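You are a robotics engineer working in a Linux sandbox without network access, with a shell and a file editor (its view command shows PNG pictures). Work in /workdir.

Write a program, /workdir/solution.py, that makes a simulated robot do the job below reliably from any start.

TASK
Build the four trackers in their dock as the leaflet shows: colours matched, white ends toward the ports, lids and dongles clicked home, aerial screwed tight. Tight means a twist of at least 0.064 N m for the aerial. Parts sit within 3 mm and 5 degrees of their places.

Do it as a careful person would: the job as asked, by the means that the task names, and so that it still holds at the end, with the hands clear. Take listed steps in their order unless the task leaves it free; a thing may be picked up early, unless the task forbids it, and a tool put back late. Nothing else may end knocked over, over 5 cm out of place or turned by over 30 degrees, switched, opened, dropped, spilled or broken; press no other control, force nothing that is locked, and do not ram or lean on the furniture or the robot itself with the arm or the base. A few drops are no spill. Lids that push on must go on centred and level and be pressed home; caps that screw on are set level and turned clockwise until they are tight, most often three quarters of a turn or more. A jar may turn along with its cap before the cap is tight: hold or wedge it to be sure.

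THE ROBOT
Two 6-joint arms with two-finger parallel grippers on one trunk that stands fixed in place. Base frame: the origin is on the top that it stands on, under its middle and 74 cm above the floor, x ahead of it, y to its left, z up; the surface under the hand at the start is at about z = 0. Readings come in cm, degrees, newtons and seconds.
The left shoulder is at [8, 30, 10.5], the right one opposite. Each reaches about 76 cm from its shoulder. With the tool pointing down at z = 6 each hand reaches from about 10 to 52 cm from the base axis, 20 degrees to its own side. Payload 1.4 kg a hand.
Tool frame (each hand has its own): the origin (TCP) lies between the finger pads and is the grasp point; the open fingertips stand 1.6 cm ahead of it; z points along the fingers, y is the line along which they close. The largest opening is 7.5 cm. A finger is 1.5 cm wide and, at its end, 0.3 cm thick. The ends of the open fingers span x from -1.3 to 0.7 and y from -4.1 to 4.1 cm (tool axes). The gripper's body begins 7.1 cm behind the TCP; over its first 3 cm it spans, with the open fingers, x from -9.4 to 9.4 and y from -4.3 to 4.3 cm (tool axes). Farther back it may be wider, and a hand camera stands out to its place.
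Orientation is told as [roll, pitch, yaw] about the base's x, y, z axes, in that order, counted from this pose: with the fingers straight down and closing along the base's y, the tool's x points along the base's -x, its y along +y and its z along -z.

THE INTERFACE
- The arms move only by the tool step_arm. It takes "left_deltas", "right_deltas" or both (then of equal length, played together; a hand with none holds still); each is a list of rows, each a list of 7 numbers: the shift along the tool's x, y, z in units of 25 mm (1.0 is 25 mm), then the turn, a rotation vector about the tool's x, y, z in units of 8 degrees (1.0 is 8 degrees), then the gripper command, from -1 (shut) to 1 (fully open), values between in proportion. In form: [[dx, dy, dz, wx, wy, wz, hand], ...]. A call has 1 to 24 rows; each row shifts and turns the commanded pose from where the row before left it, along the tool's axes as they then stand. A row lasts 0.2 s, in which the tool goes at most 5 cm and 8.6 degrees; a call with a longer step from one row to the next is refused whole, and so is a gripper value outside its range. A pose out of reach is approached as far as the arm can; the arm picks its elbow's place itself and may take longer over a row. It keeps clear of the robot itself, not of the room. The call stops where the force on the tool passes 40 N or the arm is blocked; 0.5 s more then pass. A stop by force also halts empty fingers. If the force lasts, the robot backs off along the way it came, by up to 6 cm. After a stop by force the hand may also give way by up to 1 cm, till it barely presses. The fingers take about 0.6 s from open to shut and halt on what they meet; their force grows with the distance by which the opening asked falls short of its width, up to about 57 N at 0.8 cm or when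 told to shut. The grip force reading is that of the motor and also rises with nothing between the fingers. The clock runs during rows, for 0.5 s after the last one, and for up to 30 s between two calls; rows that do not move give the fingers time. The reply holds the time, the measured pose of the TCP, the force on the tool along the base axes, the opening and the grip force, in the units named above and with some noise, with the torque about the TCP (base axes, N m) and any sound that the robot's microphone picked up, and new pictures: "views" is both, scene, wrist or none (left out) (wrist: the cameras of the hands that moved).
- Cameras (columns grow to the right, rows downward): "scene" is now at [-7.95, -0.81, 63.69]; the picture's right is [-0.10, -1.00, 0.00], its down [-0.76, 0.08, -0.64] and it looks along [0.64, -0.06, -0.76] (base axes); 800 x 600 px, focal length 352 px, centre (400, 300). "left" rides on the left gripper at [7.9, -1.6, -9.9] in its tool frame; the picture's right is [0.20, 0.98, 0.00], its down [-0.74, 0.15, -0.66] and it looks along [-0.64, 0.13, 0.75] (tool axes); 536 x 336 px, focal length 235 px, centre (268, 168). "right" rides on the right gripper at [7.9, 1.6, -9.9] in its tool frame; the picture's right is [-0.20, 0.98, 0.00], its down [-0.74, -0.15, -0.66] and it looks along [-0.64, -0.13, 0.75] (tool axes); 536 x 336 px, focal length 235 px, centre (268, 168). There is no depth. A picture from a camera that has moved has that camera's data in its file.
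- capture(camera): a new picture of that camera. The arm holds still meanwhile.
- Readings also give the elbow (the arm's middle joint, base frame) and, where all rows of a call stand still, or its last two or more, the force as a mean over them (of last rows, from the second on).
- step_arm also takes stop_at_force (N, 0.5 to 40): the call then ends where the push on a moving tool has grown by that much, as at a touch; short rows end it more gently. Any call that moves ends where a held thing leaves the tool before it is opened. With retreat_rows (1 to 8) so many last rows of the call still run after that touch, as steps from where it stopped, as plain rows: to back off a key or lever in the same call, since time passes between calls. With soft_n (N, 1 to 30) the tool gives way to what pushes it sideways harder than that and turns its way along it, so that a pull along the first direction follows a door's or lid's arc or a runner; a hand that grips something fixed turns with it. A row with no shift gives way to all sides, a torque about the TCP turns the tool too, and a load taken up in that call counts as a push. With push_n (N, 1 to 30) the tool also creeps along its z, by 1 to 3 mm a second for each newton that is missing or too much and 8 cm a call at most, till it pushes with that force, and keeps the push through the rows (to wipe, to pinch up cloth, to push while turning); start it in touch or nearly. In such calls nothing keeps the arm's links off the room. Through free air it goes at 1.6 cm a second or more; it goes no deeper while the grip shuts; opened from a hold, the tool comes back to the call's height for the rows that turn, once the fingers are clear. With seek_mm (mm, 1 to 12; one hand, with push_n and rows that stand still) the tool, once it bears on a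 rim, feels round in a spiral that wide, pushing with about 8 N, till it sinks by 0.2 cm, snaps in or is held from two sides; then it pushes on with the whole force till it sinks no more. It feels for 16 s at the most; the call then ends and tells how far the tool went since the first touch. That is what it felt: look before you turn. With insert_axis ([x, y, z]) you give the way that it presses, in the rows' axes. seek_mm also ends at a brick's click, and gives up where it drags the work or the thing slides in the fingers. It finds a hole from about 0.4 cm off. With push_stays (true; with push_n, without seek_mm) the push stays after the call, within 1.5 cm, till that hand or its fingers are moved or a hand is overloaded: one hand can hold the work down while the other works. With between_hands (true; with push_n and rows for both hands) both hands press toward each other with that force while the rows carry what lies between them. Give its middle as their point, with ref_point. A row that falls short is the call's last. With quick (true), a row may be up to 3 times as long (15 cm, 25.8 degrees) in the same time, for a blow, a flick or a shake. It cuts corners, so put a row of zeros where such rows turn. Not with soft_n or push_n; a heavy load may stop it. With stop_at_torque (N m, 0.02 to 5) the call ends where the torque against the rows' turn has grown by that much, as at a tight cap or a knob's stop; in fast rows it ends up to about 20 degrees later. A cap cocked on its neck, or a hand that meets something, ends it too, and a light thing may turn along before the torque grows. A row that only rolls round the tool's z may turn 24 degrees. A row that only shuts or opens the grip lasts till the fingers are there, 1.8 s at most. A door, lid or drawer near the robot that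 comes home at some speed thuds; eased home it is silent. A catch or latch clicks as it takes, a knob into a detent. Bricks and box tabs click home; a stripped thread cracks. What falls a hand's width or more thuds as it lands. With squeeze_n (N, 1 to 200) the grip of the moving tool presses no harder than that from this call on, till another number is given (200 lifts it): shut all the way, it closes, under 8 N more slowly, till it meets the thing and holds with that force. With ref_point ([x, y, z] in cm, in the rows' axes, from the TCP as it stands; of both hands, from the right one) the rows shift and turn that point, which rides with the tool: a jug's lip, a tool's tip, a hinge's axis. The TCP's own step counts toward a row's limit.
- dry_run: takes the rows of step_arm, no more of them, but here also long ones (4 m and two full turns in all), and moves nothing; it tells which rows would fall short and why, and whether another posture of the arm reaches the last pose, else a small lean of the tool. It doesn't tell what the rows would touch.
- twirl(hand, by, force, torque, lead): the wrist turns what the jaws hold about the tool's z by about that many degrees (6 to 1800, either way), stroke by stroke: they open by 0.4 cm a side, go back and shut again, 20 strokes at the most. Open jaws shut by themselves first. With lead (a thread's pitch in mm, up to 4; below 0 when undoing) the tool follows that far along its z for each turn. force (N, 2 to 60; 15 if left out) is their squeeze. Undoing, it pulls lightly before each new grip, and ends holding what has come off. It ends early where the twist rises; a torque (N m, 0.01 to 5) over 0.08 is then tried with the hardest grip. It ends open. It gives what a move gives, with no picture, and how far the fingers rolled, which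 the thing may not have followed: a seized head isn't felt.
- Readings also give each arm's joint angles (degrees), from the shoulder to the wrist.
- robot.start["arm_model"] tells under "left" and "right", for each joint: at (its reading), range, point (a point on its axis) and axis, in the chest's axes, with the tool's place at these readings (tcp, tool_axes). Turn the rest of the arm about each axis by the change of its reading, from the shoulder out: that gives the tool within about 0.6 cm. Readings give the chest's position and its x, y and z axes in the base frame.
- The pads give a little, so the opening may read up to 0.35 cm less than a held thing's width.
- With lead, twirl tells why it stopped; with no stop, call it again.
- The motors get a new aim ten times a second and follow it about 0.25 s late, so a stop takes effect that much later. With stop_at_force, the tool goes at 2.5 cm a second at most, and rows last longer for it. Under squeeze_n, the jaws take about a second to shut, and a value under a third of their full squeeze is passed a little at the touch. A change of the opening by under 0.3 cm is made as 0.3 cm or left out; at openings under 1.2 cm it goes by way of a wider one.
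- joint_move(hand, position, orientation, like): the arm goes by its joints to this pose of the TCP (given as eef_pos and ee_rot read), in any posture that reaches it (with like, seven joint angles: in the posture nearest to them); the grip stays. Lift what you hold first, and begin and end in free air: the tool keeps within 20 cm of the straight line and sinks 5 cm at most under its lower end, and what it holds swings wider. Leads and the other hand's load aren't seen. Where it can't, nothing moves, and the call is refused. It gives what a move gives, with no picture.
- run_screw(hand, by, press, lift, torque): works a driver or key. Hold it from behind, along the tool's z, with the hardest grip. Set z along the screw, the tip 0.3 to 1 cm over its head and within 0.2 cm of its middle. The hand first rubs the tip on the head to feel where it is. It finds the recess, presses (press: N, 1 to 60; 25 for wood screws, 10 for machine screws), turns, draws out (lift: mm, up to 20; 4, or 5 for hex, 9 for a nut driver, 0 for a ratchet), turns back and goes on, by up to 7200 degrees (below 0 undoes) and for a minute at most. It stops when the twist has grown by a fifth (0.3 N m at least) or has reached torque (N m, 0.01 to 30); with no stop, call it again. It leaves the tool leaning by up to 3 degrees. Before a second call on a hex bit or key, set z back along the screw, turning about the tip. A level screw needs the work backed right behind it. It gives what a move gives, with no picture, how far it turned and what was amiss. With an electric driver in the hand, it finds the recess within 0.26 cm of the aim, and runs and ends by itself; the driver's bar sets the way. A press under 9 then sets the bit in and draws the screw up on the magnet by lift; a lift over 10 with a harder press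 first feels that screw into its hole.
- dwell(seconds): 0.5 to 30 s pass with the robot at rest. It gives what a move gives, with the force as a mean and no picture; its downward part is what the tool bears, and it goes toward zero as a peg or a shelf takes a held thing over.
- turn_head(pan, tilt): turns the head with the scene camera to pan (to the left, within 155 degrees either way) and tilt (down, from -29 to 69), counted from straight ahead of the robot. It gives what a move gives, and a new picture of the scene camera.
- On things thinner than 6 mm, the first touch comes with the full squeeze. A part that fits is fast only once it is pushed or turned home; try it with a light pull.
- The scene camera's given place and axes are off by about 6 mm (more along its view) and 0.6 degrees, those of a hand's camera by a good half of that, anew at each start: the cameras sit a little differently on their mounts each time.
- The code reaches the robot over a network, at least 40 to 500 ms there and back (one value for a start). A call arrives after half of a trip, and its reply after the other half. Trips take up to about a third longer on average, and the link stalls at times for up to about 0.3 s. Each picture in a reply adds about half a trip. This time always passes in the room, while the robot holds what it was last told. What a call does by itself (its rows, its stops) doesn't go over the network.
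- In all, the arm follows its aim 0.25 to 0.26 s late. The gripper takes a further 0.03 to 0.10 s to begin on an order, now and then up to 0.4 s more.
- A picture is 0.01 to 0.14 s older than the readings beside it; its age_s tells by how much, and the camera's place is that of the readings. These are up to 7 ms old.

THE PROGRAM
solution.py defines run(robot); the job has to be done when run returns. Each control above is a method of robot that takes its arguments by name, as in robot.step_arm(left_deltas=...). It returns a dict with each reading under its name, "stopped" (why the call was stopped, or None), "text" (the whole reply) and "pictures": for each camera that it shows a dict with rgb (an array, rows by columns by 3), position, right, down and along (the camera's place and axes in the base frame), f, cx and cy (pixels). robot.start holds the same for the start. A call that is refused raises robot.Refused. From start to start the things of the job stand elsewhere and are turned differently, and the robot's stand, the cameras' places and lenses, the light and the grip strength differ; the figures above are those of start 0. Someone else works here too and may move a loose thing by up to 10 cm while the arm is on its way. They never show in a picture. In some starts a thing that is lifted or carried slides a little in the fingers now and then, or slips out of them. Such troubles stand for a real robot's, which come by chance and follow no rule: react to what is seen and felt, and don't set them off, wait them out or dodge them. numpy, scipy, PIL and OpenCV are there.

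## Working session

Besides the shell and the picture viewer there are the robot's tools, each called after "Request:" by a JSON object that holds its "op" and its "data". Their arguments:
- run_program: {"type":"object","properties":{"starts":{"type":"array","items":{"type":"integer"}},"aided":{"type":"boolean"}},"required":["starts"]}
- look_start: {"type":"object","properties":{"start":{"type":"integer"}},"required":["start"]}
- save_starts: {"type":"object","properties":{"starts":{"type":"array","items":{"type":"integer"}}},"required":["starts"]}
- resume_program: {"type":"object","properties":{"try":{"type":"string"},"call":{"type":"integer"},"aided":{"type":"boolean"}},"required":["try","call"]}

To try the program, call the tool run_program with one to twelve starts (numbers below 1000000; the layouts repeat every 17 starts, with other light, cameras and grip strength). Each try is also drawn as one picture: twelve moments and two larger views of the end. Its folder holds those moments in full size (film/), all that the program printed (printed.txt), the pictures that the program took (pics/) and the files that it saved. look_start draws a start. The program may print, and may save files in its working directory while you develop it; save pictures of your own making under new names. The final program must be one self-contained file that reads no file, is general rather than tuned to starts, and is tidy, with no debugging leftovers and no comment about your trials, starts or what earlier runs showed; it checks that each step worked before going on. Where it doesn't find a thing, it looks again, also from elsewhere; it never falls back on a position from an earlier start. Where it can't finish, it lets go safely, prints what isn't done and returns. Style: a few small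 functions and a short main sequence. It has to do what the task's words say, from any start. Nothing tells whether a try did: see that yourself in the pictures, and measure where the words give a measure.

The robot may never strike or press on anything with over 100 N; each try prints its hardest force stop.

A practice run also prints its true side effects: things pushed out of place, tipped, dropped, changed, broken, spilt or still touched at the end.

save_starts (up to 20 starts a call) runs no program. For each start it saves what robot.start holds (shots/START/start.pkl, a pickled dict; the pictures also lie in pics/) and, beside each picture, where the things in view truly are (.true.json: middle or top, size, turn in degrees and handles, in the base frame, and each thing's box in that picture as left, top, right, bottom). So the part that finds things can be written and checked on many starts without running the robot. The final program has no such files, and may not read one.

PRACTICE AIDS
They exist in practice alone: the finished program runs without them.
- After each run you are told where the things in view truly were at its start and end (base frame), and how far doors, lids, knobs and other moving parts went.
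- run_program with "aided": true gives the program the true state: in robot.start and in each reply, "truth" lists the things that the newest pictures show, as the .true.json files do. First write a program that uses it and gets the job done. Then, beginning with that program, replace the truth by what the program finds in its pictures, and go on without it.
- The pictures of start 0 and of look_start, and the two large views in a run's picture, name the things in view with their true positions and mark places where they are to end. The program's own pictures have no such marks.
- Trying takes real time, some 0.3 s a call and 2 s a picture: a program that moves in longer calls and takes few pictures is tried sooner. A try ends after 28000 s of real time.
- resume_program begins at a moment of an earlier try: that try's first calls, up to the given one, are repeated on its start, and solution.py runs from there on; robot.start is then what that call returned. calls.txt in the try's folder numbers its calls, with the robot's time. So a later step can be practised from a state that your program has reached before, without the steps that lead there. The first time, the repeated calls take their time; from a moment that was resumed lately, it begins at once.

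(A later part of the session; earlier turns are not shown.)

```bash
cd /workdir; cat src/4_arm.py src/5_cell.py
```

```text
# ---------------------------------------------------------------- An arm

SWEEP = np.array([.45, .4, .35, .2, .15, .1])  # about how far a degree of each joint moves the hand


def wander(ends, clear):
    """A way between two postures: random branches grow from both till they meet, then corners are cut."""
    trees = [[[q]] for q in ends]
    nearest = lambda tree, q: tree[norm((np.array([path[-1] for path in tree]) - q) * SWEEP, axis=1).argmin()]
    for n in range(4000):
        aim = np.average([*ends, [ends[n % 2][0], *PARK[1:]]], 0, rng.random(3) ** 2) + rng.normal(0, [25, 30, 30, 35, 30, 35])
        path = nearest(trees[n % 2], aim)
        step = path[-1] + (aim - path[-1]) * min(1, rng.uniform(2, 14) / norm((aim - path[-1]) * SWEEP))
        if clear(path[-1], step):
            trees[n % 2].append(path + [step])
            other = nearest(trees[1 - n % 2], step)
            if clear(step, other[-1]):
                way = (path + [step] + other[::-1])[::1 - n % 2 * 2]
                for i in range(len(way)):
                    del way[i + 1:next((j for j in range(len(way) - 1, i + 1, -1) if clear(way[i], way[j])), 0)]
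                return way
    raise Trouble('an arm found no clear way')


class Arm:
    """One arm, commanded in the joint angles that it reads; `tool` and `solve` link these to its true poses."""

    def __init__(self, cell, name):
        self.cell, self.name, self.side, self.balls = cell, name, SIDE[name], hand_balls(name)
        self.mount = camera_mount(cell.reply['pictures'][name], name)[0]
        self.command, self.opening, self.held, self.refused = self.reading(), 7.5, None, []
        self.assume(np.zeros(18))

    def assume(self, error):
        """Takes it that the base, the joints' zeros and the hand are off by this much."""
        self.base, self.zeros, self.flange = about([6, 30 * self.side, 10.5], pose(error[:6])), error[6:12], pose(error[12:])

    def read(self, what):
        return self.cell.reply[f'{self.name}_{what}']

    def reading(self):
        roll, pitch, yaw = self.read('ee_rot')
        return joints(self.side, shift(*self.read('eef_pos')) @ turn('z', yaw) @ turn('y', pitch) @ turn('x', roll) @ DOWN)

    def frames(self, q):
        F = self.base @ np.array(links(self.side, q + self.zeros))
        F[6] = F[6] @ self.flange
        return F

    def tool(self, q=None):
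        return self.frames(self.reading() if q is None else q)[6]

    def solve(self, T, force=None, point=None):
        """The joint angles for a true tool pose, at which the tool is to exert a force at a point."""
        q = joints(self.side, inv(self.base) @ T @ inv(self.flange)) - self.zeros
        return q if force is None else q + wind_up(self.side, q, force, point)

    def over(self, T, height, least=1.7):
        """Joint angles for a height over a pose: straight above it where the arm reaches that, else leaning back."""
        for straight in (height, min(height, least)):
            q = self.solve(shift(z=straight) @ T)
            if slack(q) > 2.5:
                break
        return q - [0, np.degrees((height - straight) / norm(T[:2, 3] - [6, 30 * self.side])), 0, 0, 0, 0]

    def limbs(self, q):
        """The arm as obstacles."""
        F = self.frames(q)
        return [capsule(F[1, :3, 3], F[2, :3, 3], 5), capsule(apply(F[2], [-4, 0, 0]), F[3, :3, 3], 6),
                capsule(F[3, :3, 3], apply(F[6], [-4, 0, -9]), 6), block(F[6] @ shift(0, 0, -5), [9.5, 7, 7], 1)]

    def spread(self, opening):
        return self.balls[:, :3] + self.balls[:, 4:] * [0, opening / 2, 0]

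    def clearance(self, q, blocks, opening, load=(), floor=0.):
        """The least gap that the arm, with points of a load, keeps from obstacles and the table."""
        F = self.frames(q)
        hand, radii = apply(F[6], np.vstack([self.spread(opening), *load])), np.r_[self.balls[:, 3], np.zeros(len(load))]
        near = blocks[distances(apply(F[6], [[0, 0, -7]]), blocks)[:, 0] < 21]
        gaps = np.minimum(distances(hand, near).min(0, initial=99), hand[:, 2] - floor) - radii
        limb = np.vstack([np.linspace(apply(F[2], [-4, 0, 0]), F[3, :3, 3], 5), F[[2, 4], :3, 3]])
        return min(gaps.min(), distances(limb, blocks).min() - 4.5)

    def self_clearance(self, q, opening):
        """The gap between the hand and the robot's body, as the robot reckons it for a command."""
        F = links(self.side, q)
        body = np.array([*KEEP_OUT, block(F[1] @ shift(z=UPPER / 2), [0, 0, UPPER / 2], 3.3)])
        gap = (distances(apply(F[6], self.spread(opening)), body) - self.balls[:, 3]).min()
        return min([gap] + [2 * norm((q - refused) * SWEEP) - 4 for refused in self.refused])

    # Moving

    def play(self, *legs, look=False, lenient=False, **options):
        """Runs straight in the joints through legs, each its end and its least number of rows.

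        With `lenient` the move may fall short or end early, as when the arm only presses on something.
        """
        way = [self.command]
        for end, least in legs:
            end = np.clip(end, *LIMITS + [[.3], [-.3]])
            path = [links(self.side, q)[6] for q in np.linspace(way[-1], end, 9)]
            pace = np.max([apart(a, b) for a, b in zip(path, path[1:])], axis=0) * 8 / [3.2, 7]
            way += list(np.linspace(way[-1], end, max(least, int(pace.max()) + 1) + 1)[1:])
        path, rest = [links(self.side, q)[6] for q in way[:25]], [(q, 1) for q in way[25:]]
        steps = [vector(inv(a) @ b) / ([2.5] * 3 + [np.radians(8)] * 3) for a, b in zip(path, path[1:])]
        rows = {f'{self.name}_deltas': [[*step.tolist(), self.opening / 3.75 - 1] for step in steps]}
        reply = self.cell.call('step_arm', **rows, **({'views': 'wrist'} if look and not rest else {}), **options)
        self.command = aim = way[len(steps)]
        if reply['stopped'] or 'out of reach' in reply['text']:
            self.anchor()
            if 'left the tool' in reply['text']:
                raise Trouble('it has slipped from the fingers')
            if not lenient and (reply['stopped'] or norm((aim - self.command) * SWEEP) > 1):
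                self.refused += [aim] * ("the robot's body" in reply['text'])
                raise Trouble(f"the {self.name} arm stopped: {reply['stopped'] or 'out of reach'}")
            rest = [] if reply['stopped'] else rest or [(self.command, 1)] * look
        if rest:
            return self.play(*rest, look=look, lenient=lenient, **options)
        return self.shot() if look else None

    def grip(self, opening, **options):
        self.opening = min(opening, 7.5)
        return self.play((self.command, 1), **options)

    def anchor(self):
        """Makes the robot's commanded pose agree with `command` again."""
        self.command = self.reading()
        self.cell.call('joint_move', hand=self.name, position=self.read('eef_pos'), orientation=self.read('ee_rot'),
                       like=self.read('joint angles'))

    def route(self, goal, opening, margin):
        """Joint angles that lead to the goal clear of everything, on as low a way as is found."""
        blocks, ends = self.cell.obstacles(self), np.array([self.command, goal])
        load = apply(self.held.T, CORNERS * self.held.model.half) if self.held else ()
        gap = lambda q: min(self.clearance(q, blocks, opening, load, 1.5), self.self_clearance(q, opening) - .3)
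        least, room = np.array([gap(q) for q in ends]) - .1, min(0, slack(self.command) - .1)

        def clear(a, b):
            return all(slack(q) > room and gap(q) > min(margin, *(least + .04 * abs(q - ends).max(1)))
                       for q in rng.permutation(np.linspace(a, b, int(abs(b - a) @ SWEEP) + 2)))

        lifted = [[self.over(self.tool(q), z) for q in ends] for z in (3, 6, 10)]
        raised = [ends - [0, angle, 0, 0, 0, 0] for angle in (12, 25, 40)]
        for vias in [[], *([np.mean(pair, 0)] for pair in lifted), *lifted, *raised, np.c_[ends[:, :1], [PARK[1:]] * 2]]:
            path = [self.command, *vias, goal]
            if all(slack(q) > 0 for q in vias) and all(clear(a, b) for a, b in zip(path, path[1:])):
                return path[1:]
        return wander(ends, clear)[1:]

    def travel(self, goal, opening=None, margin=1.5, look=False):
        opening = self.opening if opening is None else min(opening, 7.5)
        path = self.route(goal, opening, margin)
        self.opening = opening
        return self.play(*((q, 2) for q in path), look=look)

    def descent(self, T, lag=None):
        """Legs that come down on a pose always in the same way, so that the joints trail by a known lag; and that lag."""
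        aside, q = np.array([.9, 0, 0, 0, 1.2, 1.2]), self.solve(T)
        if lag is None:
            lag = np.clip((q - self.solve(shift(z=1) @ T) - aside) / 2, -FRICTION, FRICTION)
        above = [self.over(T, z, 0) + lag for z in (1.5, .6)]
        return [(above[0] + aside, 2), (above[1], 3), (q + lag, 2)], lag

    def hover(self, T, lag=None):
        """Comes down to a pose in free air; gives the picture from there and a better lag."""
        legs, lag = self.descent(T, lag)
        return self.play(*legs, look=True), lag + .6 * (self.solve(T) - self.reading())

    def land(self, T):
        """Comes down to a pose at which the tool touches nothing, and makes up for what it falls short."""
        self.play(*self.descent(T)[0])
        for _ in range(5):
            miss = (T @ TIP - self.tool() @ TIP)[:3, 3]
            if abs(miss[2]) < .12 and norm(miss) < .3:
                break
            self.play((self.solve(shift(*.8 * miss) @ self.tool(self.command)), 1))

    def touch_down(self):
        """Goes down in small steps till the arm stays behind its command. Tells if that was before the fingers got low."""
        first = None
        while (self.tool() @ TIP)[2, 3] > 1.8:
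            self.play((self.solve(shift(z=-.4) @ self.tool(self.command)), 2))
            behind = self.tool()[2, 3] - self.tool(self.command)[2, 3]
            first = behind if first is None else first
            if behind > first + .65:
                return True
        return False

    def rise(self, height, look=False):
        T = self.tool(self.command)
        return self.play(*((self.over(T, z), 2) for z in (min(1.5, height / 2), height)), look=look)

    def shot(self):
        q, width = self.reading(), self.read('width')
        hand = [(FINGER[part] + [0, width / 2, 0]) * [1, s, 1] for s in (-1, 1) for part in ([0, 1, 2, 4, 5, 6], [2, 3, 5, 6])]
        hand.append([[x, y, z] for x, z in ((1, -6.5), (0, -14)) for y in (-6.5, 6.5)])
        picture = self.cell.reply['pictures'][self.name]
        hidden = [apply(self.tool(q), part) for part in hand] + [outline(self.limbs(q)[0])]
        return Shot(picture, lambda: self.tool(q) @ self.mount, hidden)


# ---------------------------------------------------------------- The robot and what it knows of its surroundings

# How far things may be off at first: the dock (x, y, turn), the head's camera, and each arm's base, zeros and hand.
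UNKNOWN = np.r_[3, 3, .05, .5, .5, .9, [.009] * 3,
                np.tile([.3, .3, .3, .015, .015, .005, .5, .7, 1, 1.5, 2.5, 2.5, *[.04] * 3, *[.003] * 3], 2)]
UNEXPLAINED = doubt(.06, .06, .05, .12, .12, .12)
SURE, CLOSE = .55, 40  # the quality from which a sighting is trusted, and the distance of a close look
HEAD_AIMS = [(0, 52), (-45, 52), (45, 52), (-100, 69), (100, 69)]
FROM_BASE = norm(abs(PLAN[..., :2] - [6, 0]) - [0, 30], axis=2)


class Cell:
    """Holds the loose things, the fitted ones (in the dock's frame), and a running estimate of all that is UNKNOWN."""

    def __init__(self, robot):
        self.robot, self.reply, self.sounds, self.setbacks = robot, robot.start, '', 0
        self.arms = [Arm(self, name) for name in SIDE]
        self.loose, self.fitted, self.distrusted, self.origin, self.leaflet, self.focus = [], [], [], None, None, None
        self.belief, self.variance, self.head = np.zeros(45), np.eye(45), np.eye(4)

    def call(self, control, **arguments):
        try:
            self.reply = getattr(self.robot, control)(**arguments)
        except self.robot.Refused as refusal:
            raise Trouble(f'{control} was refused: {refusal}')
        self.sounds += str(self.reply.get('heard', ''))
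        return self.reply

    def assume(self, belief):
        error = belief * UNKNOWN
        self.dock, self.head = self.origin @ pose([*error[:2], 0, 0, 0, error[2]]), pose(error[3:9])
        for arm, part in zip(self.arms, error[9:].reshape(2, 18)):
            arm.assume(part)

    def assembly(self, dock=None):
        """The parts that are in the dock."""
        return [Thing(thing.name, (self.dock if dock is None else dock) @ thing.T) for thing in self.fitted]

    def furniture(self):
        return [block(self.dock @ shift(z=-DOCK_TOP / 2), DOCK.half * [1, 1, .5]),
                block(self.leaflet @ BOARD @ shift(0, 15.3, -3), [21, 15.3, 3]), *STAND]

    def obstacles(self, arm, but=None):
        """What an arm has to keep clear of while the other one is parked."""
        other = self.arms[arm is self.arms[0]]
        blocks = [b for thing in self.loose + self.assembly() if thing is not but for b in thing.blocks()]
        wall = block(self.leaflet @ shift(0, 31), [150, 10, 90])
        return np.array(blocks + self.furniture() + other.limbs(PARK) + [FOOT[other.name], wall])

    def body(self, *arms):
        blocks = STAND + list(FOOT.values()) + [limb for arm in arms for limb in arm.limbs(arm.reading())]
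        return [outline(b) for b in blocks]

    def whim(self):
        """A random cost, so that what has failed is not tried in just the same way again."""
        return rng.uniform(0, 2 * self.setbacks)

    def park(self, but=None):
        for arm in self.arms:
            if arm is not but and abs(arm.command - PARK).max() > 4:
                arm.travel(PARK)

    # Looking

    def sight_dock(self, shot, others=()):
        """Fits the dock in a picture and learns from it. Gives its pose as the picture has it, or None."""
        def expect(belief):
            self.assume(belief)
            return inv(shot.camera()) @ self.dock

        def linearise(belief):
            moved = [expect(belief + step) for step in 1e-3 * np.eye(45)]
            here = expect(belief)
            return here, np.array([vector(inv(here) @ T) for T in moved]).T / 1e-3

        here, H = linearise(self.belief)
        shot.T, others = shot.camera(), [(thing.model, thing.T) for thing in [*self.assembly(), *others]]
        prior = 3 * (H @ self.variance @ H.T + UNEXPLAINED) + doubt(.2, .2, .1, .2, .2, .4)
        seen, agreed, information = fit_model(shot, DOCK, self.dock, prior, others, self.dock)
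        if agreed < .55:
            return None
        seen, noise, belief = inv(shot.T) @ seen, inv(information + 1e-3 * np.eye(6)) + UNEXPLAINED, self.belief
        for again in (True, False):
            gain = self.variance @ H.T @ inv(H @ self.variance @ H.T + noise)
            belief = self.belief + gain @ (vector(inv(here) @ seen) + H @ (belief - self.belief))
            if again:
                here, H = linearise(belief)
        self.belief, self.variance = belief, self.variance - gain @ H @ self.variance + np.diag([1e-5] * 3 + [1e-4] * 42)
        self.assume(belief)
        shot.T = shot.camera()
        return shot.T @ seen

    def distrust(self, thing, at_most=1.):
        """Lowers the trust in a sighting, and in later ones of that place from afar."""
        thing.quality = min(.6 * thing.quality, at_most)
        self.distrusted.append(thing)

    def notice(self, shot, reach):
        """Brings the loose things up to date with a picture, as far as `reach`. Only a close look rules a thing out."""
        eye, fresh = shot.T[:3, 3], []
        for thing in list(self.loose):
            distance, shown = norm(thing.T[:3, 3] - eye), shot.shows(apply(thing.T, thing.model.points))
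            if distance < reach and not thing.perched and shown > (.45 if thing.kind == 'rack' else .75):
                again = recognise(shot, thing.name, thing.T, doubt(.7, .7, .15, 1, 1, 3), self.around(thing))
                if again.quality > SURE:
                    self.loose.remove(thing)
                    fresh.append(again)
                elif distance < CLOSE:
                    self.distrust(thing, 2 * again.quality)
        hidden = [outline(b) for b in self.furniture()[:2]] + [apply(t.T, CORNERS * t.model.half) for t in self.assembly()]
        region = (norm(PLAN - eye, axis=2) < reach) & (FROM_BASE < 72) & (apply(inv(self.leaflet), PLAN)[..., 1] < 20)
        view = PlanView(shot, 1, hidden + self.body(), region)
        self.cover = np.where(view.free & (self.cover <= 0), np.where(view.label >= BARE, 1, -1), self.cover)
        fresh += find_things(view, fresh + [thing for thing in self.loose if thing.quality > SURE], self.setbacks > 0)
        for thing in fresh:
            if norm(thing.T[:3, 3] - eye) < CLOSE and thing.quality > SURE:
                self.distrusted = [other for other in self.distrusted if not thing.overlaps(other)]
            thing.quality *= .6 ** sum(map(thing.overlaps, self.distrusted))
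        ranked, self.loose = sorted(fresh + self.loose, key=lambda thing: -thing.quality - .2 * (thing in fresh)), []
        for thing in ranked:
            if thing.quality > (.3 if self.lacks(thing.name, SURE) else SURE) and not any(map(thing.overlaps, self.loose)):
                self.loose.append(thing)

    def lacks(self, name, quality=0):
        return sum(thing.name == name and thing.quality > quality for thing in self.loose + self.fitted) < STOCK[name]

    def around(self, thing):
        """The models that may hide a thing or show behind it."""
        near = [t for t in self.loose + self.assembly() if t is not thing and norm(t.T[:3, 3] - thing.T[:3, 3]) < 9]
        return [(t.model, t.T) for t in near] + [(DOCK, self.dock)] * bool(self.off_dock(thing) < 5)

    def off_dock(self, thing):
        return norm(np.maximum(abs(apply(inv(self.dock), thing.T[:3, 3])) - DOCK.half, 0)[:2])

    def head_shot(self, pan, tilt):
        picture = self.call('turn_head', pan=pan, tilt=tilt)['pictures']['scene']
        given = pose(vector(frame(picture['position'], unit(picture['down']), unit(picture['along']))))
        return Shot(picture, lambda: given @ self.head, self.body(*self.arms))

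    def survey(self):
        """Looks over the whole table with the head; the arms are parked."""
        shots = [self.head_shot(pan + rng.uniform(-8, 8) * (self.setbacks > 1), tilt) for pan, tilt in HEAD_AIMS]
        if self.origin is None or all([self.sight_dock(shot) is None for shot in shots[:3]]):
            (dock, merit), shot = max(((find_dock(shot), shot) for shot in shots), key=lambda found: found[0][1])
            if merit < .45:
                raise Trouble('the dock is not to be seen')
            dock = fit_model(shot, DOCK, dock, doubt(.5, .5, .6, .6, .6, 1.5))[0]
            self.origin = shift(*dock[:2, 3], DOCK_TOP) @ turn('z', yaw_of(dock))
            self.belief[:3], self.variance[:3], self.variance[:, :3] = 0, 0, 0
            self.variance[:3, :3] = np.eye(3)
            for shot in shots[:3]:
                self.sight_dock(shot)
        for shot in shots:
            shot.T = shot.camera()
        self.leaflet = max((find_leaflet(shot) for shot in shots[:3]), key=lambda found: found[1])[0]
        self.cover = np.zeros(PLAN.shape[:2], np.float32)  # 1: bare table, -1: something else, 0: not in any picture
        for shot in shots:
            self.notice(shot, 115)
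        if self.lacks(AERIAL) and not self.setbacks:
            self.loose += [Thing(AERIAL, thing.T @ SOCKET, .5) for thing in self.loose if thing.kind == 'rack']

    def viewpoints(self, arm, target, margin, height):
        """Some postures from which a hand's camera has a point in view, from about this far above."""
        blocks, found = self.obstacles(arm), []
        for _ in range(2500):
            R = turn('z', rng.uniform(0, 360)) @ DOWN @ turn('y', rng.normal(0, 16)) @ turn('x', rng.normal(0, 13))
            camera = R @ arm.mount
            ray = camera[:3, :3] @ [rng.uniform(-.5, .5), rng.uniform(-.45, 0), 1]
            T = shift(*target + ray * rng.uniform(.8, 1.2) * height / min(ray[2], -.01) - camera[:3, 3]) @ R
            q = arm.solve(T)
            if unit(ray)[2] < -.4 and slack(q) > 5 and arm.clearance(q, blocks, 7.5, floor=1.5) > margin:
                found += [q] * bool(arm.self_clearance(q, 7.5) > 2.5)
            if len(found) == 25:
                break
        return sorted(found, key=lambda q: norm(arm.tool(q)[:3, 3] - target))[:15]

    def view_anew(self, arm, target, margin, height, been):
        """A hand's picture of a point, from a side unlike those that the hand has been at."""
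        choices = self.viewpoints(arm, target, margin, height)
        if choices:
            self.park(but=arm)
            been.append(max(choices, key=lambda q: min((norm(q - other) for other in been), default=0)))
            return arm.travel(been[-1], 7.5, margin, look=True)

    def calibrate(self, arm):
        """Shows the dock to a hand's camera from several sides."""
        been, sighted = [], 0
        for _ in range(12):
            shot = self.view_anew(arm, apply(self.dock, [rng.uniform(-8, 8), 0, 0]), 3 if sighted < 2 else 2, 18.5, been)
            sighted += shot is not None and self.sight_dock(shot) is not None
            if sighted == 6:
                return
        if sighted < 3:
            raise Trouble(f'the {arm.name} hand cannot see the dock')

    def locate(self, lost):
        """Looks from three sides for a part that may have fallen or been knocked over near its last known place."""
        near, been, shots = lost.T[:3, 3] * [1, 1, 0], [], []
        for arm in sorted(self.arms, key=lambda arm: -arm.side * near[1]):
            shots = shots or [shot for _ in range(3) if (shot := self.view_anew(arm, near + [0, 0, 2], 3.5, 21, been))]
        known = [thing for thing in self.loose if thing is not lost]
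        for shot in shots:
            shot.free = shot.without(self.body() + [outline(self.furniture()[1])])
            self.sight_dock(shot)
        scene = [(DOCK, self.dock), *((t.model, t.T) for t in known + self.assembly() if norm(t.T[:3, 3] - near) < 28)]
        if shots:
            thing = fallen(shots, scene, lost.name, near)
            self.loose = known + [thing] * bool(thing)
            self.distrusted += [lost] * (not thing)

    def explore(self):
        """Looks with a hand at a doubtful thing, or else at the likeliest place that no picture has explained."""
        points, cover = PLAN[::5, ::5], self.cover[::5, ::5]
        known = self.furniture() + list(FOOT.values()) + [b for thing in self.loose for b in thing.blocks()]
        likely = (distances(points.reshape(-1, 3), np.array(known)).min(0) > 2.5).reshape(cover.shape) & (cover <= 0)
        likely = cv2.blur(np.float32(likely & (FROM_BASE[::5, ::5] < 62)), (4, 4)) * (apply(inv(self.leaflet), points)[..., 1] < 10)
        table = cv2.GaussianBlur(cover, (0, 0), 7) / (cv2.GaussianBlur(abs(cover), (0, 0), 7) + .03)
        likely *= np.exp(4 * table - (norm(points - self.dock[:3, 3], axis=2) / 45) ** 2)
        doubtful = [t.T[:3, 3] for t in self.loose if t.quality <= SURE and self.lacks(t.name, SURE) and not t.visited]
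        target = doubtful[0] if doubtful else points.reshape(-1, 3)[likely.argmax()]
        self.cover[norm(PLAN - target, axis=2) < 4] = 1
        for thing in self.loose:
            thing.visited |= norm(thing.T[:3, 3] - target) < 1
        for arm in sorted(self.arms, key=lambda arm: -arm.side * target[1]):
            for q in sorted(self.viewpoints(arm, target, 4, 24), key=lambda q: apart(arm.tool(q), self.dock)[0])[:1]:
                self.park(but=arm)
                return self.notice(arm.travel(q, 7.5, 2.5, look=True), 42)

    def take_stock(self):
        """Looks for all that the head has not made out."""
        for _ in range(8):
            if any(self.lacks(name, SURE) for name in STOCK):
                self.explore()

    def find(self, name):
        """The loose things of this name, fallen ones before all. If none is known, looks again, and from elsewhere."""
        for search in range(14):
            found = [thing for thing in self.loose if thing.name == name and (thing.quality > SURE or search > 9)]
            if found:
                return [thing for thing in found if thing.perched or thing.upset() or not self.off_dock(thing)][:1] or found
            if search == 1:
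                self.park()
                self.survey()
            elif search or any(thing.name == name for thing in self.loose):
                self.explore()
        raise Trouble('it is not to be found')
```

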